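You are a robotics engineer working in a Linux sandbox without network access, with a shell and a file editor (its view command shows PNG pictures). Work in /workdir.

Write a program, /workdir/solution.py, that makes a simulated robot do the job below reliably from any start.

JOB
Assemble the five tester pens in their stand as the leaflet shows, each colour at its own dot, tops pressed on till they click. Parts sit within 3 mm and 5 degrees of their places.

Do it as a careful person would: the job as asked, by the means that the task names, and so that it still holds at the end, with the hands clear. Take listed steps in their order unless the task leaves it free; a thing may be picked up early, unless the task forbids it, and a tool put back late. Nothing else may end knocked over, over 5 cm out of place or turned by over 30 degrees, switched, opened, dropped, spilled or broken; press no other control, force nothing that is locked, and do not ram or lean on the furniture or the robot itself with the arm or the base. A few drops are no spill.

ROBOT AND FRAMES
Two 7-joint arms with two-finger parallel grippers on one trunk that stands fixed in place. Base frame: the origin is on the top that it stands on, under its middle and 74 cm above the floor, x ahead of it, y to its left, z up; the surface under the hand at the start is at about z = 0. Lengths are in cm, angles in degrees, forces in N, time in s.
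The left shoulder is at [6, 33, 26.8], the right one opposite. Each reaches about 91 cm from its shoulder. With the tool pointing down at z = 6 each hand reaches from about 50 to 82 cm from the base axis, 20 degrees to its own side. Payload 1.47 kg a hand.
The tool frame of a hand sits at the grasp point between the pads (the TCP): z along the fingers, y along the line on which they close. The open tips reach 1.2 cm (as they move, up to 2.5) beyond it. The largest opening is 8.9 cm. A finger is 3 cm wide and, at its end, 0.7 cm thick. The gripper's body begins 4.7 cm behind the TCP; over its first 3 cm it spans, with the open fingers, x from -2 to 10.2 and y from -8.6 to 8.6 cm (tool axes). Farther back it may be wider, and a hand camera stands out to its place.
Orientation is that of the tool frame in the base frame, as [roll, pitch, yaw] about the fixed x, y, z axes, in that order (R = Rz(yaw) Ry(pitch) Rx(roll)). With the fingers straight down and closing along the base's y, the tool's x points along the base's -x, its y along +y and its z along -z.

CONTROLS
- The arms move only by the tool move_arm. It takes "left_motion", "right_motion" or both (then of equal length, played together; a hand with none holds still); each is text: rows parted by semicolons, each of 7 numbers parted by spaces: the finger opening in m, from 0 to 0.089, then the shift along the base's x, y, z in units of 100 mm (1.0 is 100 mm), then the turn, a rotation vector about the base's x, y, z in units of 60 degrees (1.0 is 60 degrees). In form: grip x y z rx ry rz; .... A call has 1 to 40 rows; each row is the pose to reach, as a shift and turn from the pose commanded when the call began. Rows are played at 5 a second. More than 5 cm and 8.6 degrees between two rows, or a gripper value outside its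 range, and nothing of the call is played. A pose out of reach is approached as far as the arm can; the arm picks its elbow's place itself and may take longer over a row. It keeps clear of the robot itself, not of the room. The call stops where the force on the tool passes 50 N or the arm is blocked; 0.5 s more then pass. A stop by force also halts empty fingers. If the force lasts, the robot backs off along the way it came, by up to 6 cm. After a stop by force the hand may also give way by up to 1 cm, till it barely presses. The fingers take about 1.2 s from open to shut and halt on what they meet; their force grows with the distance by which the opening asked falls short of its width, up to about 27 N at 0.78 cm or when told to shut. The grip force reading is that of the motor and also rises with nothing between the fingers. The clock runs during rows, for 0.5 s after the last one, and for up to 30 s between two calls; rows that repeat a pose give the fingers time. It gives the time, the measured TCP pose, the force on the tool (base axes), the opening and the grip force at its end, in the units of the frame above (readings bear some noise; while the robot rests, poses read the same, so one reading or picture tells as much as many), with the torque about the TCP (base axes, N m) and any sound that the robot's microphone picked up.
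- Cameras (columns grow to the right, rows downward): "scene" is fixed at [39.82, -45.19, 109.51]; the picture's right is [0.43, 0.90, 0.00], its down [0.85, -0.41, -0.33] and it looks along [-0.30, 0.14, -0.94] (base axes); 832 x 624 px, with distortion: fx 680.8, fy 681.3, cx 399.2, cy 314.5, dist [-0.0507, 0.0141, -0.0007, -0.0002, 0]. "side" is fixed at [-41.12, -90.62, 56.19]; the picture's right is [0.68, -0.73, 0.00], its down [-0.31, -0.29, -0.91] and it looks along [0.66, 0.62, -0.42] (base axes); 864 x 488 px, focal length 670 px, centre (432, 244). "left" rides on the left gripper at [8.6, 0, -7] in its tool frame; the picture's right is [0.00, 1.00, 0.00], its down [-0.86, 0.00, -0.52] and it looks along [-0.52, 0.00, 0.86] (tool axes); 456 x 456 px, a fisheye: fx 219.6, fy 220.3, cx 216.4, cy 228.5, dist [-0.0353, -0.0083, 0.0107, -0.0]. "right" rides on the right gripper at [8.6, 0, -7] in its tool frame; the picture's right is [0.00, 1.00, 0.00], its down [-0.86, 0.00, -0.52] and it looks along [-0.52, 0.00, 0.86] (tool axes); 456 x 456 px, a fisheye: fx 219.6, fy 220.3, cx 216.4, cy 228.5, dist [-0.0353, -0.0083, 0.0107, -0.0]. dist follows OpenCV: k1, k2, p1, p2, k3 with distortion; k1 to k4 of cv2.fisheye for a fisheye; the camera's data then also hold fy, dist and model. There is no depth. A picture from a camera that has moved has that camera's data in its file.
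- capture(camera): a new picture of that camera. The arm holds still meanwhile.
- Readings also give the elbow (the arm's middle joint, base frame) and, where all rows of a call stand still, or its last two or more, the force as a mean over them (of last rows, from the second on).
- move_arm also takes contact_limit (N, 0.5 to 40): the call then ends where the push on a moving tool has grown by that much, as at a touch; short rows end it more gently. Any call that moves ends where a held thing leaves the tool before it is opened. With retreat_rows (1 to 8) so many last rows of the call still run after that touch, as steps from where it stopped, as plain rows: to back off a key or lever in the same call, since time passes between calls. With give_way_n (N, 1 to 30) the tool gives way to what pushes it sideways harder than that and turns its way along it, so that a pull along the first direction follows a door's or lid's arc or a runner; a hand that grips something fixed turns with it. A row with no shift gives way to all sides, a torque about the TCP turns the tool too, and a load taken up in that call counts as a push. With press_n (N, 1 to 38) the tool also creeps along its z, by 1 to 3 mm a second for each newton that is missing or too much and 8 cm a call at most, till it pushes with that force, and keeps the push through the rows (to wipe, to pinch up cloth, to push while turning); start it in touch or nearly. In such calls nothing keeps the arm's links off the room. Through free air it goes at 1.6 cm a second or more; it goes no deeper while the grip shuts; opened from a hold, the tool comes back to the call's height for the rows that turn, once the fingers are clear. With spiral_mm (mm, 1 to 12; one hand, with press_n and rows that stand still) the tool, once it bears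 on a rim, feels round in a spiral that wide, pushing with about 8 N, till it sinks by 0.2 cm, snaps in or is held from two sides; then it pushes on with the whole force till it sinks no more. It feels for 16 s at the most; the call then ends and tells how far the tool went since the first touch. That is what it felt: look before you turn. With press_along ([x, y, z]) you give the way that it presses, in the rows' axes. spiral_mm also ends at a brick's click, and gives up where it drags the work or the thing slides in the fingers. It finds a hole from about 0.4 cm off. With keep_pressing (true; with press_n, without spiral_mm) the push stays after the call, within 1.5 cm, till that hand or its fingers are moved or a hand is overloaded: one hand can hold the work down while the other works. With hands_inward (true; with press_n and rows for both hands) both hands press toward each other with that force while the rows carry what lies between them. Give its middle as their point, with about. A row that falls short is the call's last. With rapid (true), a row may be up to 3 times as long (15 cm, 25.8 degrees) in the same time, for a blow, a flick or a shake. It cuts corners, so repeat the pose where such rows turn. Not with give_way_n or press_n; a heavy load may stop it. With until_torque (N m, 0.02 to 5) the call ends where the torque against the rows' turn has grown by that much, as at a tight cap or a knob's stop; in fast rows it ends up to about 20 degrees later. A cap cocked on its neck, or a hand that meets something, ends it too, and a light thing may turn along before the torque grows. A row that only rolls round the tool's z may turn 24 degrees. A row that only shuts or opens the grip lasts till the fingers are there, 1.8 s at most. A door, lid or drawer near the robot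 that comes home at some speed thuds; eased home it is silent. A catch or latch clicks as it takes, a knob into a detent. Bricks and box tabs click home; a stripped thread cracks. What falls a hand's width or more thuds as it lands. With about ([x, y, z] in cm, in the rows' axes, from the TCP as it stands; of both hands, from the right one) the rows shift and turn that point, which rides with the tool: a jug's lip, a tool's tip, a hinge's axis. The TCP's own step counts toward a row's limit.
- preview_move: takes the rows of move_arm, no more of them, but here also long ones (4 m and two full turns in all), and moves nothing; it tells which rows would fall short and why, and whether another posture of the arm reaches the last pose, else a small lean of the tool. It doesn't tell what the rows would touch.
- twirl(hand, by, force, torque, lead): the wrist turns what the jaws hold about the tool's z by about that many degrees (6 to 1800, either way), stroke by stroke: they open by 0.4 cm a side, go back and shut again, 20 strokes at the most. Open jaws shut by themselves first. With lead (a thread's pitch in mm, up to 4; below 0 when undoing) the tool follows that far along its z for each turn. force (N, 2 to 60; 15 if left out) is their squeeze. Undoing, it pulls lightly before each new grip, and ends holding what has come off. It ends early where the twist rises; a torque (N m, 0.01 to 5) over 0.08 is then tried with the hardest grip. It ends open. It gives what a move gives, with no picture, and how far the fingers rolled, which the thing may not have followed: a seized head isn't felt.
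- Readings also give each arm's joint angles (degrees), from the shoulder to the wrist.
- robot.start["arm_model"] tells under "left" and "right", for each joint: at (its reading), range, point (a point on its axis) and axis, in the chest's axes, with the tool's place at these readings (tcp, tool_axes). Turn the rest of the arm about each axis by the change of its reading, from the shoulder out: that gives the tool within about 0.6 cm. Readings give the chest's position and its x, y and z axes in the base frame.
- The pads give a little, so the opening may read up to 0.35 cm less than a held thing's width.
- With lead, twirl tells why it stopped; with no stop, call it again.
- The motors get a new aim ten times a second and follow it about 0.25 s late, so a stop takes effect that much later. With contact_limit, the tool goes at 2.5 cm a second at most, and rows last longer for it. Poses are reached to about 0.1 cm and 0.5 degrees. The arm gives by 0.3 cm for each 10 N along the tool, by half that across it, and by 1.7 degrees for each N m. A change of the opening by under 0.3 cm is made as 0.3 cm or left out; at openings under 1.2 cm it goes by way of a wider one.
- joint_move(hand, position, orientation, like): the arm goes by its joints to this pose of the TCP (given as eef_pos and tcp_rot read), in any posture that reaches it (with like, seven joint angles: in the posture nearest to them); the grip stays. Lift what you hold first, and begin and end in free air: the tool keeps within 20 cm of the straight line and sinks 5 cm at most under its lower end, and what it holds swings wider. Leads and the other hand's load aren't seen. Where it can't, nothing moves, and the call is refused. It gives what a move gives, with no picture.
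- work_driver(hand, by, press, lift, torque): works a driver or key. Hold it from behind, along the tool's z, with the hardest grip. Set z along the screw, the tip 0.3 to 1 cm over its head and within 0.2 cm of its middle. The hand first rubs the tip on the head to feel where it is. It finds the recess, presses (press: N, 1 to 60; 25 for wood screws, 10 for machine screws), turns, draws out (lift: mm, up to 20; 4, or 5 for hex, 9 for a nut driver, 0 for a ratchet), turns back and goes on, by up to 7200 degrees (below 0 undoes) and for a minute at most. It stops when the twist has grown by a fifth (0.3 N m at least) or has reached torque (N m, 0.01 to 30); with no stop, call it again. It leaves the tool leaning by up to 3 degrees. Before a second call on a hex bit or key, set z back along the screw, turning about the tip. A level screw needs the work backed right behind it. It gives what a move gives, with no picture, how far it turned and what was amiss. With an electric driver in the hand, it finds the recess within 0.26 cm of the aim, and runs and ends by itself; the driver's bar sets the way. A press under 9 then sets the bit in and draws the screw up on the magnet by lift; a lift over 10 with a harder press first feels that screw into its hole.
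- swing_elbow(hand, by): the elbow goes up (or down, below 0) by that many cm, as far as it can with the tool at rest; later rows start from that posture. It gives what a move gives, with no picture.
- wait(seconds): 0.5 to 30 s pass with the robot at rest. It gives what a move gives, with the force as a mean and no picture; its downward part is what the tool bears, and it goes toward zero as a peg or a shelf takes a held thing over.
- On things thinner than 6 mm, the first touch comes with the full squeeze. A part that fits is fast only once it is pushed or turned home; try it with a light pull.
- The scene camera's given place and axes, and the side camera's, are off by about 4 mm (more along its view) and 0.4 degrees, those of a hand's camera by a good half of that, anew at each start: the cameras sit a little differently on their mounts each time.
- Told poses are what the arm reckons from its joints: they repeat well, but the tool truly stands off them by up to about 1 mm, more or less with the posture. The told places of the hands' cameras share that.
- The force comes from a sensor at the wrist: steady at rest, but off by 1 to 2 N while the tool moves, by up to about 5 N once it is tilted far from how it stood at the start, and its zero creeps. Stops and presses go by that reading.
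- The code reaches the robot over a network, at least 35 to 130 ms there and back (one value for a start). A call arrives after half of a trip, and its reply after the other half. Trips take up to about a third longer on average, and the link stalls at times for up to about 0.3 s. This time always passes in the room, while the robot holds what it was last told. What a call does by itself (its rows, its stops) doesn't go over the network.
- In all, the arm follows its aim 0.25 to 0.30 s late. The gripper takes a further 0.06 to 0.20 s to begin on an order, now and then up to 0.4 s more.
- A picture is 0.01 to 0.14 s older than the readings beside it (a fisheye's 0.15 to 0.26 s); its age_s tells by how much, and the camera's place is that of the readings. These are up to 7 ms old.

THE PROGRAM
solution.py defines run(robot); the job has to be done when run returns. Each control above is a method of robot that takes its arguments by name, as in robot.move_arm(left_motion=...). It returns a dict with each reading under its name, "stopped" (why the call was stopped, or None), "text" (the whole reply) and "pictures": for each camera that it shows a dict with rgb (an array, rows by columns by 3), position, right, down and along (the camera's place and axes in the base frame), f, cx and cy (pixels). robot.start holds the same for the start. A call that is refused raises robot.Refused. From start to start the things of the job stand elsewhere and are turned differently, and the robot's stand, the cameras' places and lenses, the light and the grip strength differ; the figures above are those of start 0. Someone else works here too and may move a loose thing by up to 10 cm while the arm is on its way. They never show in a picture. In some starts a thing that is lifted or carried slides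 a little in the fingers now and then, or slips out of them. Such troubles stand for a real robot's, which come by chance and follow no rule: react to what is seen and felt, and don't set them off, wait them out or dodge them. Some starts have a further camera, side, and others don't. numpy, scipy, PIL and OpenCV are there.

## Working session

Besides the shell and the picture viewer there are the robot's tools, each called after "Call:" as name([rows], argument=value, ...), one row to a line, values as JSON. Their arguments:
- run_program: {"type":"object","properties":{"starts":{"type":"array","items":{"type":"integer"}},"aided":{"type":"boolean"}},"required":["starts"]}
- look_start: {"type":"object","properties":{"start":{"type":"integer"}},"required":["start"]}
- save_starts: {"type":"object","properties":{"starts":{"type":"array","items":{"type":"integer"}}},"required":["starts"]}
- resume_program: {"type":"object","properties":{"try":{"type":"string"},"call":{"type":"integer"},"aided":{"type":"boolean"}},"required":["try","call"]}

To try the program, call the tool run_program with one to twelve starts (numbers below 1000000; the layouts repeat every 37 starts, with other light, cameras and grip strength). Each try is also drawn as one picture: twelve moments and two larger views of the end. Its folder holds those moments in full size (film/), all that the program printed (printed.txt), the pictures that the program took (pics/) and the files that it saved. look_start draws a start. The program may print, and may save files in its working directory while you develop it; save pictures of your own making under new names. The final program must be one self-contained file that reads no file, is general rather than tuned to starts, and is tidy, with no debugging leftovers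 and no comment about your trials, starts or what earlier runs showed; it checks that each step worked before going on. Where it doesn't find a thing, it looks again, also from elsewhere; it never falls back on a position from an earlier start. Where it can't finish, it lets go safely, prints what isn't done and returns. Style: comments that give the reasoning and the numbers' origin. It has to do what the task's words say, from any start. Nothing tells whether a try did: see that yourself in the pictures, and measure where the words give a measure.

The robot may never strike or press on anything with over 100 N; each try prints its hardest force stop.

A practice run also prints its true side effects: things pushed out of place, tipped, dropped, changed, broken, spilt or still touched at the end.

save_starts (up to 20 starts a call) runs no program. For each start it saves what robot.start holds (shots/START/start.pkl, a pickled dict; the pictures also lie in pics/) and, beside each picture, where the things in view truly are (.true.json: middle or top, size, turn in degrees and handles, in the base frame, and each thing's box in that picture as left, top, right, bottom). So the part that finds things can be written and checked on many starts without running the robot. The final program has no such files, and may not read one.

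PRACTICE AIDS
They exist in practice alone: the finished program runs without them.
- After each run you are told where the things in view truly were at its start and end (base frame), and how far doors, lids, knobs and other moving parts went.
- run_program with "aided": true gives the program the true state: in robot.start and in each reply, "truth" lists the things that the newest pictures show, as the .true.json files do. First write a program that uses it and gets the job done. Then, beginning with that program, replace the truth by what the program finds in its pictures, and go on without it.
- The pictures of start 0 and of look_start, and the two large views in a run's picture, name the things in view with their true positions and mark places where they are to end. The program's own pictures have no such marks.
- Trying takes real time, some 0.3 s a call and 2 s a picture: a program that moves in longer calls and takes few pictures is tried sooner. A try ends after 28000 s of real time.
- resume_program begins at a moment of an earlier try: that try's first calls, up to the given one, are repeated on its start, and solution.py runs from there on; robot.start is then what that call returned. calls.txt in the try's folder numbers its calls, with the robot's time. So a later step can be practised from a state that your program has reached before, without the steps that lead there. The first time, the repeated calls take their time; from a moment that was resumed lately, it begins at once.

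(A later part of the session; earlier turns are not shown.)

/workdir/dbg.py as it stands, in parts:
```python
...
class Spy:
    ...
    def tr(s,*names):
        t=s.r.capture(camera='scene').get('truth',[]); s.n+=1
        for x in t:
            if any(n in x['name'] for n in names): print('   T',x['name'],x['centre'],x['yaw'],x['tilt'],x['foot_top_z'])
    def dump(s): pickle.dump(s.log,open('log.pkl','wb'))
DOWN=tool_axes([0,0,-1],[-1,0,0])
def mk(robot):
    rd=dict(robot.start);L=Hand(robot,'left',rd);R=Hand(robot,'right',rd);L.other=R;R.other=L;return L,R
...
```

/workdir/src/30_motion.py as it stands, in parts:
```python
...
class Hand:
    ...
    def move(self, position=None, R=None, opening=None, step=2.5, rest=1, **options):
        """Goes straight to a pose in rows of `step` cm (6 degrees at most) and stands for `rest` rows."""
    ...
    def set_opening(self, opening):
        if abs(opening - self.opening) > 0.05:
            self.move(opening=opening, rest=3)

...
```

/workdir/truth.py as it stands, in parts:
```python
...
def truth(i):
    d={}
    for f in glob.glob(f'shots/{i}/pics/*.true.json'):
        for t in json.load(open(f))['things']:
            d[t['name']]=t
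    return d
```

```bash
cd /workdir && ls && cat build.sh && wc -l src/* && cat src/00_head.py src/10_geometry.py src/20_body.py
```

```text
build.sh
dbg.py
exp.py
k0.py
kin0.py
lib0.py
off.py
pics
runs
shots
solution.py
src
start0
t1.py
t2.py
t3.py
t4.py
t5.py
truth.py
v
#!/bin/bash
# usage: build.sh [extra files...]
cd /workdir
python3 - "$@" <<'P'
import glob,sys
parts=[open(f).read().strip('\n') for f in sorted(glob.glob('src/*.py'))+sys.argv[1:]]
open('solution.py','w').write('\n\n\n'.join(parts)+'\n')
P
    8 src/00_head.py
   61 src/10_geometry.py
  127 src/20_body.py
  180 src/30_motion.py
  376 total
import itertools

import cv2
import numpy as np
from scipy import ndimage
from scipy.optimize import least_squares
from scipy.sparse.csgraph import dijkstra
from scipy.spatial.transform import Rotation
# ---------------------------------------------------------------- geometry

UP = np.array([0.0, 0.0, 1.0])


def unit(v):
    v = np.asarray(v, float)
    return v / np.maximum(np.linalg.norm(v, axis=-1, keepdims=True), 1e-12)


def turn(axis, degrees):
    return Rotation.from_rotvec(unit(axis) * np.radians(degrees)).as_matrix()


def heading(degrees):
    return np.array([np.cos(np.radians(degrees)), np.sin(np.radians(degrees)), 0.0])


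def tool_axes(z, x):
    """The tool's orientation with the fingers along z and the camera's side toward x."""
    z = unit(z)
    x = unit(np.asarray(x, float) - z * np.dot(x, z))
    return np.column_stack([x, np.cross(z, x), z])


def angle_between(Ra, Rb):
    return np.degrees(Rotation.from_matrix(Ra @ Rb.T).magnitude())


class Box:
    def __init__(self, centre, axes, size):
        self.centre, self.axes, self.half = np.asarray(centre, float), axes, np.asarray(size, float) / 2

    def distance(self, points):
        d = np.abs((points - self.centre) @ self.axes) - self.half
        outside = np.maximum(d, 0)
        return np.sqrt(np.einsum('...i,...i', outside, outside)) + np.minimum(d.max(-1), 0)


class Rod:
    """A cylinder with flat ends from a to b."""

    def __init__(self, a, b, radius):
        a, b = np.asarray(a, float), np.asarray(b, float)
        self.centre, self.axis, self.radius = (a + b) / 2, unit(b - a), radius
        self.half = np.linalg.norm(b - a) / 2

    def distance(self, points):
        d = points - self.centre
        s = d @ self.axis
        across = np.sqrt(np.maximum(np.einsum('...i,...i', d, d) - s * s, 0)) - self.radius
        along = np.abs(s) - self.half
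        return np.hypot(np.maximum(across, 0), np.maximum(along, 0)) + np.minimum(np.maximum(across, along), 0)


def clearance(solids, points, radii):
    """The least gap between the solids and each set of balls (sets x balls x 3)."""
    gap = np.full(points.shape[:-1], 99.0)
    for solid in solids:
        gap = np.minimum(gap, solid.distance(points))
    return (gap - radii).min(-1)
# ---------------------------------------------------------------- the robot's body

# Balls that cover the right arm, fitted to its outline in the cameras; the left arm is its mirror image.
# Each row: link, place from the shoulder with all joints at zero, radius.
ARM_BALLS = np.array([
    (0, 0, 0, -24, 5.5), (0, 0, 0, -18, 4.8), (0, 0, 0, -12, 5.0),
    (1, 0, 0, -6, 5.2), (1, 0, -2.5, 0, 5.5), (1, 0, 3, 0, 5.5),
    (2, 0, 7.5, 0, 5.2), (2, 0, 7.5, 6, 4.8), (2, 0, 3.5, 12, 5.2), (2, 0, -2, 12, 5.2), (2, 0, 0, 17, 5.0),
    (3, 0, 0, 22, 5.0), (3, 5.25, 2.5, 29.3, 5.0), (3, 5.25, -2.5, 29.3, 5.0),
    (4, 5.25, -7, 29.3, 4.6), (4, 2, -7.5, 34, 4.2), (4, -2.5, -7, 38, 4.5), (4, -2.5, 0, 38, 4.8),
    (4, -2.5, 0, 44, 4.6),
    (5, -2.5, 0, 49, 4.6), (5, -2.5, -4, 54, 3.6), (5, -2.5, -7, 58.5, 3.2), (5, -2.5, -6.5, 63.55, 4.2),
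    (6, -2.5, -1, 63.55, 4.4), (6, -2.5, 4, 63.55, 4.4), (6, -10.1, 0, 61, 4.5), (6, -10.1, 0, 67, 4.3),
    (7, -10.1, 0, 72, 4.2)])
# The gripper's housing, its connector box, and the camera on its bracket (tool frame: x, y, z, radius).
PALM_BALLS = np.array([
    (0, 0, -6.7, 2.3), (0, 3.2, -6.7, 2.3), (0, -3.2, -6.7, 2.3), (0, 2.3, -10, 3.4), (0, -2.3, -10, 3.4),
    (0, 0, -13.5, 4.3), (-4.2, 1, -10, 2.3), (-4.2, -1, -10, 2.3), (6, 0, -11.3, 1.3), (9.3, 0, -8.2, 2.6)])
# One finger: x, distance outward from its pad, z from its tip, radius. The last 1.2 cm are 0.7 cm thick,
# the rest 1.35 cm. Bare points let the corners come within a millimetre of the work.
FINGER_POINTS = np.array(
    [(x, out, z, 0) for x in np.linspace(-1.5, 1.5, 7) for out in (0, 0.7) for z in (0, -0.6, -1.2)]
    + [(x, out, z, 0) for x in np.linspace(-1.5, 1.5, 5) for out in (0, 1.35) for z in (-1.2, -2.1, -3.0, -3.9)])
KNUCKLE_BALLS = np.array([(0.7, 0.9, -5.0, 1.1), (-0.7, 0.9, -5.0, 1.1), (0, 2.6, -5.6, 1.2), (0, 3.9, -6.8, 1.4)])
FINGER_BALLS = np.array([(x, 0.55, z, 0.95) for x in (-0.8, 0.8) for z in (-0.7, -2.1, -3.5)])
# The camera mast between the arms, with the bracket at its foot and the head on top.
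MAST = [Box([1, 0, 6.5], np.eye(3), [19, 11, 13]), Rod([0, 0, 10], [-20, 0, 75], 2.5),
        Box([-14, 0, 78], np.eye(3), [16, 24, 14])]
CAMERA_PLACE = np.array([8.6, 0.0, -7.0])


def finger_reach(opening):
    """How far the tips stand beyond the TCP: they swing on 5.5 cm links, from 2.5 cm to 1.2 cm when open."""
    return np.sqrt(5.5 ** 2 - (opening / 2 - 0.9) ** 2) - 3.0


def both_fingers(shape, opening):
    one = shape + [0, opening / 2, finger_reach(opening), 0]
    return np.vstack([one, one * [1, -1, 1, 1]])


def hand_balls(opening):
    return np.vstack([PALM_BALLS, both_fingers(np.vstack([KNUCKLE_BALLS, FINGER_BALLS]), opening)])


def placed(points, positions, orientations):
    """Points of the tool frame in the base frame, for each of several tool poses."""
    return points[:, :3] @ np.swapaxes(orientations, -1, -2) + positions[..., None, :]


class Arm:
    """Kinematics of one arm, for many postures at once (rows of seven joint angles)."""

    def __init__(self, model, chest):
        R, t, points, axes = np.eye(3), np.zeros(3), [], []
        for axis, point, at in zip(model['axis'], model['point'], model['at']):
            points.append(R @ point + t)
            axes.append(R @ unit(axis))
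            back = turn(axis, -at)
            R, t = R @ back, t + R @ (point - back @ point)
        self.points, self.axes = np.array(points) + chest, np.array(axes)
        self.tcp = R @ model['tcp'] + t + chest
        self.tool = Rotation.from_matrix(R @ np.transpose(model['tool_axes'])).as_matrix()
        self.low, self.high = np.transpose(model['range'])
        self.cross = np.array([np.cross(np.eye(3), axis) for axis in self.axes])
        self.mirror = np.sign(self.axes[0, 2])
        self.link = ARM_BALLS[:, 0].astype(int)
        self.balls = self.points[0] + ARM_BALLS[:, 1:4] * [1, self.mirror, 1]

    def frames(self, q):
        q = np.radians(np.atleast_2d(q))[..., None, None]
        steps = np.eye(3) + np.sin(q) * self.cross + (1 - np.cos(q)) * (self.cross @ self.cross)
        R, t = np.empty((len(q), 8, 3, 3)), np.zeros((len(q), 8, 3))
        R[:, 0] = np.eye(3)
        for i, point in enumerate(self.points):
            R[:, i + 1] = R[:, i] @ steps[:, i]
            t[:, i + 1] = t[:, i] + R[:, i] @ point - R[:, i + 1] @ point
        return R, t

    def pose(self, q):
        R, t = self.frames(q)
        return R[:, 7] @ self.tcp + t[:, 7], R[:, 7] @ self.tool

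    def jacobian(self, q):
        """Also the pose. A radian of turn is weighed as 20 cm, the length of the hand."""
        R, t = self.frames(q)
        position = R[:, 7] @ self.tcp + t[:, 7]
        axes = np.einsum('nkij,kj->nki', R[:, :7], self.axes)
        points = np.einsum('nkij,kj->nki', R[:, :7], self.points) + t[:, :7]
        J = np.concatenate([np.cross(axes, position[:, None] - points), 20 * axes], 2)
        return J, position, R[:, 7] @ self.tool

    def solve(self, positions, orientations, q, steps=30):
        """Damped least squares from the postures q. Gives the postures and which of them reach their pose."""
        q = np.array(np.atleast_2d(q), float)
        for _ in range(steps):
            J, position, R = self.jacobian(q)
            twist = Rotation.from_matrix(orientations @ np.swapaxes(R, 1, 2)).as_rotvec()
            error = np.hstack([positions - position, 20 * twist])
            if np.abs(error).max() < 0.01:
                break
            step = np.degrees(J @ np.linalg.solve(np.swapaxes(J, 1, 2) @ J + np.eye(6), error[..., None]))[..., 0]
            step *= np.minimum(1, 25 / np.maximum(np.abs(step).max(1), 1e-9))[:, None]
            q = np.clip(q + step, self.low, self.high)
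        return q, np.linalg.norm(error, axis=1) < 0.06

    def slack(self, q):
        """Degrees left to the nearest joint limit."""
        return np.minimum(q - self.low, self.high - q).min(-1)

    def agility(self, q):
        """The least speed of the tool per joint speed (cm a radian); it goes to zero at a singular posture."""
        J = self.jacobian(q)[0]
        return np.sqrt(np.maximum(np.linalg.eigvalsh(np.swapaxes(J, 1, 2) @ J)[:, 0], 0))

    def body(self, q, on_tool):
        """Centres and radii of the arm's balls, followed by those that ride on the tool."""
        R, t = self.frames(q)
        arm = np.einsum('nkij,kj->nki', R[:, self.link], self.balls) + t[:, self.link]
        tool = placed(on_tool, R[:, 7] @ self.tcp + t[:, 7], R[:, 7] @ self.tool)
        return np.concatenate([arm, tool], 1), np.concatenate([ARM_BALLS[:, 4], on_tool[:, 3]])

    def own_gap(self, centres, radii):
        """The least gap between links of this arm that can fold against each other."""
        link = np.concatenate([self.link, np.full(len(radii) - len(self.link), 8)])
        i, j = np.nonzero((link[:, None] <= 2) & (link >= 5) | (link[:, None] <= 4) & (link == 8))
        return (np.linalg.norm(centres[:, i] - centres[:, j], axis=-1) - radii[i] - radii[j]).min(-1)
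```

```bash
cd /workdir && cat src/30_motion.py && cat dbg.py && cat exp.py && cat off.py && cat kin0.py && cat truth.py
```

```text
# ---------------------------------------------------------------- moving

class Trouble(Exception):
    """A step did not work out; the caller may look again and retry."""


class Balls:
    def __init__(self, centres, radii):
        self.centres, self.radii = centres, radii

    def distance(self, points):
        squared = (np.einsum('...i,...i', points, points)[..., None] - 2 * points @ self.centres.T
                   + np.einsum('ki,ki->k', self.centres, self.centres))
        return (np.sqrt(np.maximum(squared, 0)) - self.radii).min(-1)


class Hand:
    """One arm with its gripper and camera. `readings` is shared by both hands."""

    # Resting posture: folded to its own side, with the shoulder's bulge turned to the back, which leaves
    # the other hand room right in front of this arm's foot.
    REST = np.array([85.0, 15.0, -160.0, 115.0, 0.0, 80.0, 90.0])

    def __init__(self, robot, side, readings):
        self.robot, self.side, self.readings = robot, side, readings
        self.arm = Arm(robot.start['arm_model'][side], np.array(robot.start['chest position']))
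        self.opening = min(readings[side + '_width'], 8.9)
        self.load = np.zeros((0, 4))
        self.other = None
        self.random = np.random.default_rng(0)

    position = property(lambda self: np.array(self.readings[self.side + '_eef_pos']))
    R = property(lambda self: Rotation.from_euler('xyz', self.readings[self.side + '_tcp_rot'], True).as_matrix())
    q = property(lambda self: np.array(self.readings[self.side + '_joint angles']))
    width = property(lambda self: self.readings[self.side + '_width'])
    force = property(lambda self: np.array(self.readings[self.side + '_force']))

    def shape(self):
        """Balls that cover the gripper and what it carries."""
        return np.vstack([hand_balls(max(self.opening, self.width)), self.load])

    def as_solid(self, q):
        centres, radii = self.arm.body(q, hand_balls(self.opening))
        return Balls(centres[0], radii)

    def gaps(self, q, on_tool, solids, other_q=None):
        """The least gap to the things around, the mast, the other arm and itself, for each posture."""
        centres, radii = self.arm.body(q, on_tool)
        other = self.other.as_solid(self.other.q if other_q is None else other_q)
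        free = np.count_nonzero(self.arm.link <= 1)
        around = clearance(solids + MAST + [other], centres[:, free:], radii[free:])
        return np.minimum(around, self.arm.own_gap(centres, radii))

    def move(self, position=None, R=None, opening=None, step=2.5, rest=1, **options):
        """Goes straight to a pose in rows of `step` cm (6 degrees at most) and stands for `rest` rows."""
        shift = np.zeros(3) if position is None else position - self.position
        twist = np.zeros(3) if R is None else Rotation.from_matrix(R @ self.R.T).as_rotvec(degrees=True)
        if opening is not None:
            self.opening = opening
        count = int(np.clip(np.ceil(max(np.linalg.norm(shift) / step, np.linalg.norm(twist) / 6)), 1, 40 - rest))
        shares = np.minimum(np.arange(1, count + rest + 1) / count, 1)
        rows = '; '.join(' '.join('%.5f' % v for v in [self.opening / 100, *(shift * s / 10), *(twist * s / 60)])
                         for s in shares)
        reply = self.robot.move_arm(**{self.side + '_motion': rows}, **options)
        self.readings.update(reply)
        return reply

    def reach(self, position, R, **options):
        """A straight move that has to arrive."""
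        reply = self.move(position, R, **options)
        if reply['stopped'] or np.linalg.norm(self.position - position) > 0.5 or angle_between(self.R, R) > 2.5:
            raise Trouble('the %s hand was stopped short' % self.side)

    def settle(self, position, R):
        """A move ends up to 0.1 cm and 0.5 degrees off; small further moves take most of that out."""
        for _ in range(3):
            if np.linalg.norm(self.position - position) < 0.04 and angle_between(self.R, R) < 0.25:
                break
            self.move(position, R)

    def set_opening(self, opening):
        if abs(opening - self.opening) > 0.05:
            self.move(opening=opening, rest=3)

    def route(self, goal, solids):
        """Postures from here to the goal whose straight joint moves keep clear: a lazily checked road map."""
        start, shape = self.q, self.shape()
        need = min(2.0, self.gaps(np.array([start, goal]), shape, solids).min() - 0.3)
        weight = np.array([1.5, 1.5, 1, 1.2, 0.6, 0.6, 0.4])

        def fit(q):
            tcp = self.arm.pose(q)[0]
            return (self.gaps(q, shape, solids) > need) & (self.arm.slack(q) > -0.5) & (tcp[:, 0] > -15)

        def passable(a, b):
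            count = int(np.abs((b - a) * weight).sum() / 3) + 2
            return fit(a + np.linspace(0, 1, count + 2)[1:-1, None] * (b - a)).all()

        if passable(start, goal):
            return [goal]
        for spread, count in ((12, 60), (35, 150), (70, 300)):
            share = np.clip(self.random.uniform(-0.3, 1.3, (3 * count, 1)), 0, 1)
            noise = self.random.normal(0, spread, (3 * count, 7)) * self.random.uniform(0.2, 1, (3 * count, 1))
            nodes = np.clip(start + share * (goal - start) + noise, self.arm.low + 5, self.arm.high - 5)
            nodes = np.vstack([start, goal, nodes[self.gaps(nodes, shape, solids) > need + 1][:count]])
            # Each stop costs as much as 25 degrees, so few long legs are preferred.
            cost = np.linalg.norm((nodes[:, None] - nodes) * weight, axis=-1)
            cost = cost * (1 + cost / 400) + 25
            cost[0, 1] = cost[1, 0] = np.inf
            passed = set()
            for _ in range(3 * count):
                before = dijkstra(cost, indices=0, return_predecessors=True)[1]
                if before[1] < 0:
                    break
                path = [1]
                while path[-1] != 0:
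                    path.append(before[path[-1]])
                for a, b in zip(path, path[1:]):
                    if (a, b) not in passed and not passable(nodes[a], nodes[b]):
                        cost[a, b] = cost[b, a] = np.inf
                        break
                    passed.add((a, b))
                else:
                    return list(nodes[path[-2::-1]])
        raise Trouble('no free way for the %s arm' % self.side)

    def travel(self, goal, solids):
        """Moves by the joints along a planned route, in legs so short that the arm takes them straight."""
        for node in self.route(goal, solids):
            start = self.q
            count = int(np.ceil(np.abs((node - start) * [1, 1, 1, 1, 0.8, 0.8, 0.5]).max() / 45))
            for share in np.arange(1, count + 1) / max(count, 1):
                self.joint_step(start + share * (node - start))

    def joint_step(self, q, halvings=2):
        position, R = (v[0] for v in self.arm.pose(q))
        try:
            reply = self.robot.joint_move(hand=self.side, position=position.tolist(), like=q.tolist(),
                                          orientation=Rotation.from_matrix(R).as_euler('xyz', True).tolist())
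        except self.robot.Refused:
            if not halvings:
                raise Trouble('the %s arm refused a joint move' % self.side)
            self.joint_step((self.q + q) / 2, halvings - 1)
            self.joint_step(q, halvings - 1)
            return
        self.readings.update(reply)
        if reply['stopped'] or np.abs(self.q - q).max() > 20:
            raise Trouble('the %s arm did not arrive' % self.side)

    def postures(self, stations, R, on_tool, solids, other_q=None, seeds=10):
        """Postures for several tool poses, each to be taken through its stations (poses x stations x 3).

        Gives for each pose and seed the posture at the first station and a cost (inf where it won't do).
        Room to the joint limits matters: near one the controller throws the elbow about to get further.
        """
        arm, count = self.arm, len(R)
        stations, R = np.repeat(stations, seeds, 0), np.repeat(R, seeds, 0)
        wrist = stations[:, -1] - 25 * R[:, :, 2] - arm.points[0]
        bearing = arm.mirror * np.degrees(np.arctan2(wrist[:, 1], wrist[:, 0]))
        q = self.random.normal([0, -10, 0, 125, 0, 60, 0], [30, 20, 0, 15, 60, 35, 110], (len(R), 7))
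        q[:, 2] = -q[:, 0]
        q[:, 0] += bearing
        q[::seeds] = self.q
        q, cost = np.clip(q, arm.low + 10, arm.high - 10), np.zeros(len(R))
        live = np.arange(len(R))
        for k in range(stations.shape[1] - 1, -1, -1):
            last = k == stations.shape[1] - 1
            found, reached = arm.solve(stations[live, k], R[live], q[live], 30 if last else 8)
            good = reached & (arm.slack(found) > 4) & (last | (np.abs(found - q[live]).max(1) < 35))
            live, found = live[good], found[good]
            if not len(live):
                break
            gap, agility = self.gaps(found, on_tool, solids, other_q), arm.agility(found)
            strain = (np.maximum(0, 1 - arm.slack(found) / 25) ** 2 * 3 + np.maximum(0, 1 - gap / 5) ** 2 * 3
                      + np.maximum(0, 1 - agility / 8) ** 2 * 3 + np.maximum(0, np.abs(found[:, 1]) - 60) / 60)
            q[live], cost[live] = found, np.maximum(cost[live], strain)
            live = live[(gap > 0.8) & (agility > 2)]
        result = np.full(len(R), np.inf)
        result[live] = cost[live]
        return q.reshape(count, seeds, 7), result.reshape(count, seeds)
import pickle,time
np.set_printoptions(precision=2,suppress=True,linewidth=170)
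class Spy:
    def __init__(s,r,verbose=True): s.r=r; s.start=r.start; s.Refused=r.Refused; s.log=[]; s.v=verbose; s.n=0
    def __getattr__(s,name):
        def f(**k):
            t=time.time(); s.n+=1
            try: L=getattr(s.r,name)(**k)
            except s.r.Refused as e:
                print('  #%d'%s.n,name,'REFUSED',e,np.array(k.get('like',[])));raise
            if name=='capture': s.log.append(L)
            if s.v and name in('move_arm','joint_move','wait'):
                h=k.get('hand') or ('left' if 'left_motion' in k else 'right')
                ex=[l for l in L['text'].split('\n') if not l.startswith(('left','right','chest','time'))]
                o={a:b for a,b in k.items() if a not in('left_motion','right_motion','hand','position','orientation','like')}
                print('  #%d'%s.n,name[:4],h[0],L[h+'_eef_pos'],L[h+'_tcp_rot'],'F',L[h+'_force'],'w',L[h+'_width'],'q',np.round(L[h+'_joint angles']).astype(int).tolist(),('dq %.0f'%np.abs(np.array(k['like'])-L[h+'_joint angles']).max()) if 'like' in k else '',o or '',[e[:150] for e in ex] or '')
            return L
        return f
    def tr(s,*names):
        t=s.r.capture(camera='scene').get('truth',[]); s.n+=1
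        for x in t:
            if any(n in x['name'] for n in names): print('   T',x['name'],x['centre'],x['yaw'],x['tilt'],x['foot_top_z'])
    def dump(s): pickle.dump(s.log,open('log.pkl','wb'))
DOWN=tool_axes([0,0,-1],[-1,0,0])
def mk(robot):
    rd=dict(robot.start);L=Hand(robot,'left',rd);R=Hand(robot,'right',rd);L.other=R;R.other=L;return L,R
def goto(h,p,R,solids):
    q,c=h.postures(np.array(p,float)[None,None],R[None],h.shape(),solids,seeds=60);q=q[0];c=c[0]+np.linalg.norm(q-h.q,axis=1)/150
    if not np.isfinite(c.min()): raise Trouble('no posture')
    h.travel(q[np.argmin(c)],solids)
def run(robot):
    r=Spy(robot);L,Rh=mk(r);A=np.array
    Rh.opening=0.3
    Rh.move(A([31.65,-0.3,17.5]),DOWN);r.tr('blue pen b','black pen t')
    Rh.move(A([31.65,-0.3,17.2]),DOWN);r.tr('blue pen b','black pen t')
    for k in range(14):
        robot.move_arm(right_motion='0.003 0 0 -0.01 0 0 0;0.003 0 0 -0.01 0 0 0');Rh.readings.update(r.move_arm(right_motion='0.003 0 0 0 0 0 0;0.003 0 0 0 0 0 0'))
        if k%3==2:r.tr('blue pen b','black pen t')
        if Rh.force[2]>35: break
    Rh.set_opening(3);r.tr('blue pen b','black pen t')
    r.dump()
import pickle,time,glob,sys
for f in sorted(glob.glob('/workdir/src/*.py')): exec(compile(open(f).read(),f,'exec'))
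np.set_printoptions(precision=2,suppress=True,linewidth=170)
class Fake:
    class Refused(Exception): pass
    def __init__(s,i): s.start=pickle.load(open(f'/workdir/shots/{i}/start.pkl','rb'))
def mk(robot):
    rd=dict(robot.start);L=Hand(robot,'left',rd);R=Hand(robot,'right',rd);L.other=R;R.other=L;return L,R
import numpy as np, cv2
from scipy.spatial.transform import Rotation as Rot
class Chain:
    def __init__(s,m,chest):
        R=np.eye(3);t=np.zeros(3);P=[];A=[]
        for a,p,q in zip(m['axis'],m['point'],m['at']):
            a=np.array(a)/np.linalg.norm(a);p=np.array(p)
            P.append(R@p+t);A.append(R@a)
            r=Rot.from_rotvec(a*np.radians(-q)).as_matrix()
            t=t+R@(p-r@p);R=R@r
        s.P=np.array(P)+chest;s.A=np.array(A);s.tcp=R@m['tcp']+t+chest;s.R0=Rot.from_matrix(R@np.array(m['tool_axes']).T).as_matrix()
        s.lim=np.array(m['range'])
        s.K=np.array([[[0,-a[2],a[1]],[a[2],0,-a[0]],[-a[1],a[0],0]] for a in s.A])
    def frames(s,q):
        q=np.radians(np.atleast_2d(q));N=len(q)
        R=np.empty((N,8,3,3));t=np.zeros((N,8,3));R[:,0]=np.eye(3)
        for i in range(7):
            r=np.eye(3)+np.sin(q[:,i,None,None])*s.K[i]+(1-np.cos(q[:,i,None,None]))*(s.K[i]@s.K[i])
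            R[:,i+1]=R[:,i]@r
            t[:,i+1]=t[:,i]+np.einsum('nij,nj->ni',R[:,i],s.P[i]-r@s.P[i])
        return R,t
    def fk(s,q):
        R,t=s.frames(q);return R[:,7]@s.tcp+t[:,7],R[:,7]@s.R0
    def ik(s,p,Rt,q,iters=40):
        q=np.array(np.atleast_2d(q),float)
        for _ in range(iters):
            R,t=s.frames(q);pos=R[:,7]@s.tcp+t[:,7]
            e=np.hstack([p-pos,20*Rot.from_matrix(Rt@(R[:,7]@s.R0).transpose(0,2,1)).as_rotvec()])
            a=np.einsum('nkij,kj->nki',R[:,:7],s.A);o=np.einsum('nkij,kj->nki',R[:,:7],s.P)+t[:,:7]
            J=np.concatenate([np.cross(a,pos[:,None]-o),20*a],2)
            d=np.degrees(J@np.linalg.solve(J.transpose(0,2,1)@J+np.eye(6),e[...,None]))[...,0]
            d*=np.minimum(1,25/np.maximum(np.abs(d).max(1),1e-9))[:,None]
            q=np.clip(q+d,s.lim[:,0],s.lim[:,1])
        return q,np.linalg.norm(e,axis=1)
def project(c,P):
    P=np.asarray(P,float)
    X=(P-np.array(c['position']))@np.array([c['right'],c['down'],c['along']]).T
    fy=c.get('fy',c['f']); d=c.get('dist')
    if c.get('model')=='fisheye':
        r=np.hypot(X[...,0],X[...,1]);th=np.arctan2(r,X[...,2]);t2=th*th
        k=th*(1+t2*(d[0]+t2*(d[1]+t2*(d[2]+t2*d[3]))))/np.maximum(r,1e-9)
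        x,y=X[...,0]*k,X[...,1]*k
    else:
        x,y=X[...,0]/X[...,2],X[...,1]/X[...,2]
        if d is not None:
            r2=x*x+y*y;k=1+r2*(d[0]+r2*(d[1]+r2*d[4]))
            x,y=x*k+2*d[2]*x*y+d[3]*(r2+2*x*x),y*k+d[2]*(r2+2*y*y)+2*d[3]*x*y
    return np.stack([c['cx']+c['f']*x,c['cy']+fy*y],-1)
def ortho(c,o,u,v,nu,nv,res):
    a,b=np.meshgrid(np.arange(nu)*res,np.arange(nv)*res)
    uv=project(c,np.array(o)+a[...,None]*np.array(u)+b[...,None]*np.array(v)).astype(np.float32)
    return cv2.remap(np.ascontiguousarray(c['rgb']),uv[...,0],uv[...,1],cv2.INTER_CUBIC)
import json,glob
def truth(i):
    d={}
    for f in glob.glob(f'shots/{i}/pics/*.true.json'):
        for t in json.load(open(f))['things']:
            d[t['name']]=t
    return d
```

View /workdir/start0/pics/000_scene.png

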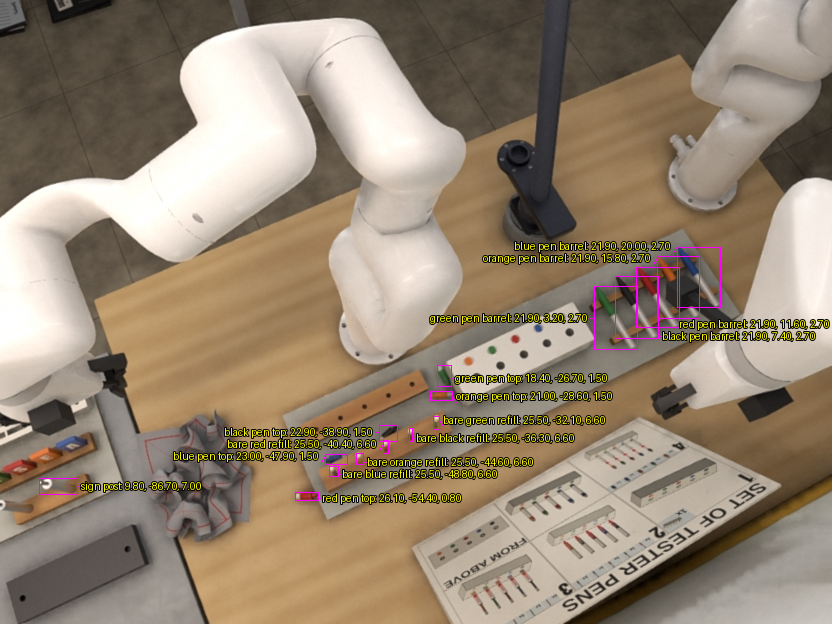

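```bash
cd /workdir && python3 -c "
from truth import *
t=truth(1)
for k,v in t.items(): print(k, {a:b for a,b in v.items() if a not in ('name','box')})
"; ls runs; ls v | head -50; cat runs/012_start1/calls.txt | cut -c1-120 | tail -40
```

```text
black pen barrel {'centre': [31.9, 17.4, 2.7], 'size': [1.2, 1.2, 11.8], 'yaw': -90.0, 'tilt': 90, 'foot_top_z': [1.9, 3.5]}
bare black refill {'centre': [35.5, -26.4, 6.6], 'size': [0.6, 0.6, 10.5], 'yaw': -90.0, 'tilt': 1, 'foot_top_z': [1.3, 11.8]}
blue pen barrel {'centre': [31.9, 30.0, 2.7], 'size': [1.2, 1.2, 11.8], 'yaw': -90.0, 'tilt': 90, 'foot_top_z': [1.9, 3.5]}
bare blue refill {'centre': [35.5, -38.8, 6.6], 'size': [0.6, 0.6, 10.5], 'yaw': -90.0, 'tilt': 1, 'foot_top_z': [1.3, 11.8]}
red pen barrel {'centre': [31.9, 21.6, 2.7], 'size': [1.2, 1.2, 11.8], 'yaw': -90.0, 'tilt': 90, 'foot_top_z': [1.9, 3.5]}
bare red refill {'centre': [35.5, -30.4, 6.6], 'size': [0.6, 0.6, 10.5], 'yaw': -90.0, 'tilt': 1, 'foot_top_z': [1.3, 11.8]}
green pen barrel {'centre': [31.9, 13.2, 2.7], 'size': [1.2, 1.2, 11.8], 'yaw': -90.0, 'tilt': 90, 'foot_top_z': [1.9, 3.5]}
bare green refill {'centre': [35.5, -22.2, 6.6], 'size': [0.6, 0.6, 10.5], 'yaw': -90.0, 'tilt': 1, 'foot_top_z': [1.3, 11.8]}
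orange pen barrel {'centre': [31.9, 25.8, 2.7], 'size': [1.2, 1.2, 11.8], 'yaw': -90.0, 'tilt': 90, 'foot_top_z': [1.9, 3.5]}
bare orange refill {'centre': [35.5, -34.7, 6.6], 'size': [0.6, 0.6, 10.5], 'yaw': -90.0, 'tilt': 1, 'foot_top_z': [1.3, 11.8]}
black pen top {'centre': [27.6, -30.5, 3.5], 'size': [1.3, 1.3, 3.6], 'yaw': -90.0, 'tilt': 0, 'foot_top_z': [1.7, 5.3]}
blue pen top {'centre': [31.9, -32.9, 1.5], 'size': [1.3, 1.3, 3.6], 'yaw': 69.0, 'tilt': 90, 'foot_top_z': [0.8, 2.3]}
red pen top {'centre': [24.6, -39.7, 1.5], 'size': [1.3, 1.3, 3.6], 'yaw': -24.0, 'tilt': 90, 'foot_top_z': [0.8, 2.3]}
green pen top {'centre': [27.6, -22.1, 3.5], 'size': [1.3, 1.3, 3.6], 'yaw': -90.0, 'tilt': 0, 'foot_top_z': [1.7, 5.3]}
orange pen top {'centre': [27.6, -26.3, 3.5], 'size': [1.3, 1.3, 3.6], 'yaw': -90.0, 'tilt': 0, 'foot_top_z': [1.7, 5.3]}
tester pen leaflet {'centre': [57.9, 4.9, 13.3], 'size': [42.0, 19.3, 26.5], 'yaw': -85.0, 'tilt': 0, 'foot_top_z': [0.0, 26.5]}
003_start1
004_start1
005_start1
006_start1
007_start1
008_start1
009_start1
010_start1
011_start1
012_start1
013_start1
a.png
b.png
sheet0.png
sheet12.png
sheet18.png
sheet24.png
sheet30.png
sheet6.png
51 76.9 s joint_move
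52 79.4 s move_arm
53 81.8 s joint_move
54 84.1 s joint_move
55 86.5 s joint_move
56 88.0 s move_arm
57 90.0 s move_arm
58 92.2 s move_arm
59 92.3 s capture
60 95.8 s move_arm
61 96.9 s move_arm
62 97.9 s move_arm
63 99.0 s move_arm
64 99.0 s capture
65 99.2 s capture
66 103.6 s move_arm
67 103.7 s capture
68 103.8 s capture
69 105.7 s move_arm
70 105.8 s capture
71 107.1 s move_arm
72 108.9 s move_arm
73 109.0 s capture
74 110.9 s move_arm
75 114.5 s move_arm
76 116.6 s move_arm
77 117.6 s move_arm
78 118.7 s move_arm
79 119.7 s move_arm
80 119.8 s capture
81 121.9 s move_arm
82 123.9 s move_arm
83 124.0 s capture
84 124.2 s capture
85 127.8 s move_arm
86 128.9 s move_arm
87 129.9 s move_arm
88 131.0 s move_arm
89 131.1 s capture
90 131.2 s capture
```

```bash
cd /workdir && cat > exp.py <<'E'
def run(robot):
    r=Spy(robot);L,Rh=mk(r);A=np.array
    Rh.opening=0.3
    Rh.move(A([31.65,-0.3,17.5]),DOWN);r.tr('blue pen b','black pen t')
    Rh.move(A([31.65,-0.3,16.6]),DOWN);r.tr('blue pen b','black pen t')
    for n in (6,10,14,18,22,26,30):
        L=r.move_arm(right_motion=';'.join(['0.003 0 0 0 0 0 0']*8),press_n=n);Rh.readings.update(L)
        r.tr('blue pen b','black pen t')
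        if 'click' in L['text']: break
    Rh.set_opening(3);r.tr('blue pen b','black pen t')
    r.dump()
E
./build.sh dbg.py exp.py
```

```text
(no output)
```

Call:
resume_program(try="012_start1", call=88, aided=true)

```text
start 1: the program ran to its end; ended at 153 s after 20 calls; force stops 0; side effects: none; picture: runs/014_start1/film.png
truly, at the start (base frame, cm): black pen barrel middle [31.9, 17.4, 2.7], turned -90.0 degrees; bare black refill middle [35.5, -26.4, 6.6], turned -90.0 degrees; blue pen barrel middle [31.9, 30.0, 2.7], turned -90.0 degrees; bare blue refill middle [35.5, -38.8, 6.6], turned -90.0 degrees; red pen barrel middle [31.9, 21.6, 2.7], turned -90.0 degrees; bare red refill middle [35.5, -30.4, 6.6], turned -90.0 degrees; green pen barrel middle [31.9, 13.2, 2.7], turned -90.0 degrees; bare green refill middle [35.5, -22.2, 6.6], turned -90.0 degrees; orange pen barrel middle [31.9, 25.8, 2.7], turned -90.0 degrees; bare orange refill middle [35.5, -34.7, 6.6], turned -90.0 degrees; black pen top middle [27.6, -30.5, 3.5], turned -90.0 degrees; blue pen top middle [31.9, -32.9, 1.5], turned 69.0 degrees; red pen top middle [24.6, -39.7, 1.5], turned -24.0 degrees; green pen top middle [27.6, -22.1, 3.5], turned -90.0 degrees; orange pen top middle [27.6, -26.3, 3.5], turned -90.0 degrees; tester pen leaflet middle [57.9, 4.9, 13.3], turned -85.0 degrees
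truly, at the end (base frame, cm): black pen barrel middle [31.4, 3.9, 7.4], turned -68.0 degrees; bare black refill middle [20.3, 10.9, 0.8], turned -76.0 degrees; blue pen barrel middle [31.6, -0.2, 7.4], turned -67.0 degrees; bare blue refill middle [35.5, -38.8, 6.6], turned -90.0 degrees; red pen barrel middle [31.9, 21.6, 2.7], turned -90.0 degrees; bare red refill middle [35.5, -30.4, 6.6], turned -90.0 degrees; green pen barrel middle [31.8, 13.2, 2.7], turned -90.0 degrees; bare green refill middle [35.5, -22.1, 6.6], turned -90.0 degrees; orange pen barrel middle [31.9, 25.8, 2.7], turned -90.0 degrees; bare orange refill middle [35.5, -34.7, 6.6], turned -90.0 degrees; black pen top middle [31.6, -0.2, 14.3], turned -89.0 degrees; blue pen top middle [31.9, -32.9, 1.5], turned 69.0 degrees; red pen top middle [24.6, -39.7, 1.5], turned -24.0 degrees; green pen top middle [27.6, -22.1, 3.5], turned -90.0 degrees; orange pen top middle [27.6, -26.3, 3.5], turned -90.0 degrees; pen tester stand middle [30.8, -4.5, 3.4], turned -90.0 degrees
  #1 move r [31.64, -0.35, 17.44] [-180.0, 0.0, 179.9] F [0.0, 0.1, 0.1] w 1.25 q [82, -8, -30, 133, -5, 53, -124]   
   T blue pen barrel [31.6, -0.3, 7.4] -67.0 0 [1.5, 13.3]
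   T black pen top [31.6, -0.4, 15.3] -90.0 0 [13.5, 17.1]
  #3 move r [31.68, -0.31, 16.6] [-180.0, 0.0, -179.6] F [0.3, -0.1, 0.0] w 1.25 q [82, -7, -30, 134, -4, 52, -125]   
   T blue pen barrel [31.6, -0.3, 7.4] -67.0 0 [1.5, 13.3]
   T black pen top [31.6, -0.3, 14.5] -90.0 0 [12.7, 16.3]
  #5 move r [31.69, -0.17, 16.55] [179.8, 0.1, -179.6] F [0.1, -0.1, 5.2] w 1.25 q [82, -6, -30, 134, -4, 51, -125]  {'press_n': 6} 
   T blue pen barrel [31.6, -0.3, 7.4] -67.0 1 [1.5, 13.3]
   T black pen top [31.6, -0.2, 14.4] -90.0 0 [12.6, 16.2]
  #7 move r [31.82, -0.12, 16.52] [179.6, 0.2, -179.6] F [0.0, -0.2, 9.9] w 1.25 q [82, -6, -30, 134, -4, 51, -126]  {'press_n': 10} 
   T blue pen barrel [31.7, -0.2, 7.4] -67.0 1 [1.5, 13.3]
   T black pen top [31.7, -0.1, 14.4] -90.0 1 [12.6, 16.2]
  #9 move r [31.82, -0.06, 16.41] [179.5, 0.3, -179.6] F [0.1, 0.1, 13.7] w 1.25 q [82, -6, -30, 134, -4, 51, -126]  {'press_n': 14} ['heard: snap']
   T blue pen barrel [31.7, -0.2, 7.4] -67.0 2 [1.5, 13.3]
   T black pen top [31.8, 0.0, 14.3] -90.0 0 [12.5, 16.1]
  #11 move r [31.91, 0.05, 16.31] [179.4, 0.3, -179.6] F [-0.3, -0.8, 17.5] w 1.25 q [82, -6, -30, 134, -4, 50, -126]  {'press_n': 18} 
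   T blue pen barrel [31.7, -0.1, 7.4] -67.0 2 [1.5, 13.3]
   T black pen top [31.8, 0.0, 14.3] -90.0 1 [12.5, 16.1]
  #13 move r [31.92, 0.1, 15.59] [179.5, 0.4, -179.6] F [0.0, -1.2, 19.4] w 1.25 q [82, -5, -30, 135, -3, 49, -126]  {'press_n': 22} 
   T blue pen barrel [31.7, -0.1, 7.4] -68.0 2 [1.5, 13.3]
   T black pen top [31.8, 0.1, 14.3] -90.0 1 [12.5, 16.1]
  #15 move r [31.99, 0.09, 15.0] [179.5, 0.4, -179.6] F [-1.6, -3.0, 24.1] w 1.25 q [82, -4, -30, 135, -3, 48, -126]  {'press_n': 26} 
   T blue pen barrel [31.7, -0.1, 7.4] -67.0 2 [1.5, 13.3]
   T black pen top [31.9, 0.1, 14.3] -89.0 1 [12.5, 16.1]
  #17 move r [32.02, 0.03, 13.67] [-179.9, 0.4, -179.6] F [0.0, -3.8, 24.1] w 1.2 q [82, -2, -30, 136, -2, 46, -127]  {'press_n': 30} 
   T blue pen barrel [31.7, -0.1, 7.4] -67.0 2 [1.5, 13.3]
   T black pen top [31.9, 0.0, 14.3] -89.0 1 [12.5, 16.1]
  #19 move r [31.99, -0.08, 13.69] [-179.5, 0.2, -179.6] F [0.1, 0.1, 0.0] w 2.96 q [82, -2, -30, 135, -2, 47, -127]   
   T blue pen barrel [31.6, -0.2, 7.4] -67.0 0 [1.5, 13.3]
   T black pen top [31.6, -0.2, 14.3] -89.0 0 [12.5, 16.1]
```

```bash
cd /workdir && cat > exp.py <<'E'
def run(robot):
    r=Spy(robot);L,Rh=mk(r);A=np.array
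    Rh.opening=0.3
    for dx,dy in ((0.1,0),(0.2,0),(-0.2,0),(0,0.2),(0,-0.2),(0.3,0),(-0.3,0),(0,0.3),(0.4,0),(0,-0.4),(0.55,0)):
        print('offset',dx,dy)
        r.v=False
        Rh.move(A([31.65+dx,-0.28+dy,17.6]),DOWN)
        r.v=True
        Rh.move(A([31.65+dx,-0.28+dy,16.7]),DOWN,step=0.06,contact_limit=2.5);r.tr('blue pen b','black pen t')
        r.v=False
        Rh.move(Rh.position+A([0,0,1.2]),DOWN)
    r.dump()
E
./build.sh dbg.py exp.py
```

```text
(no output)
```

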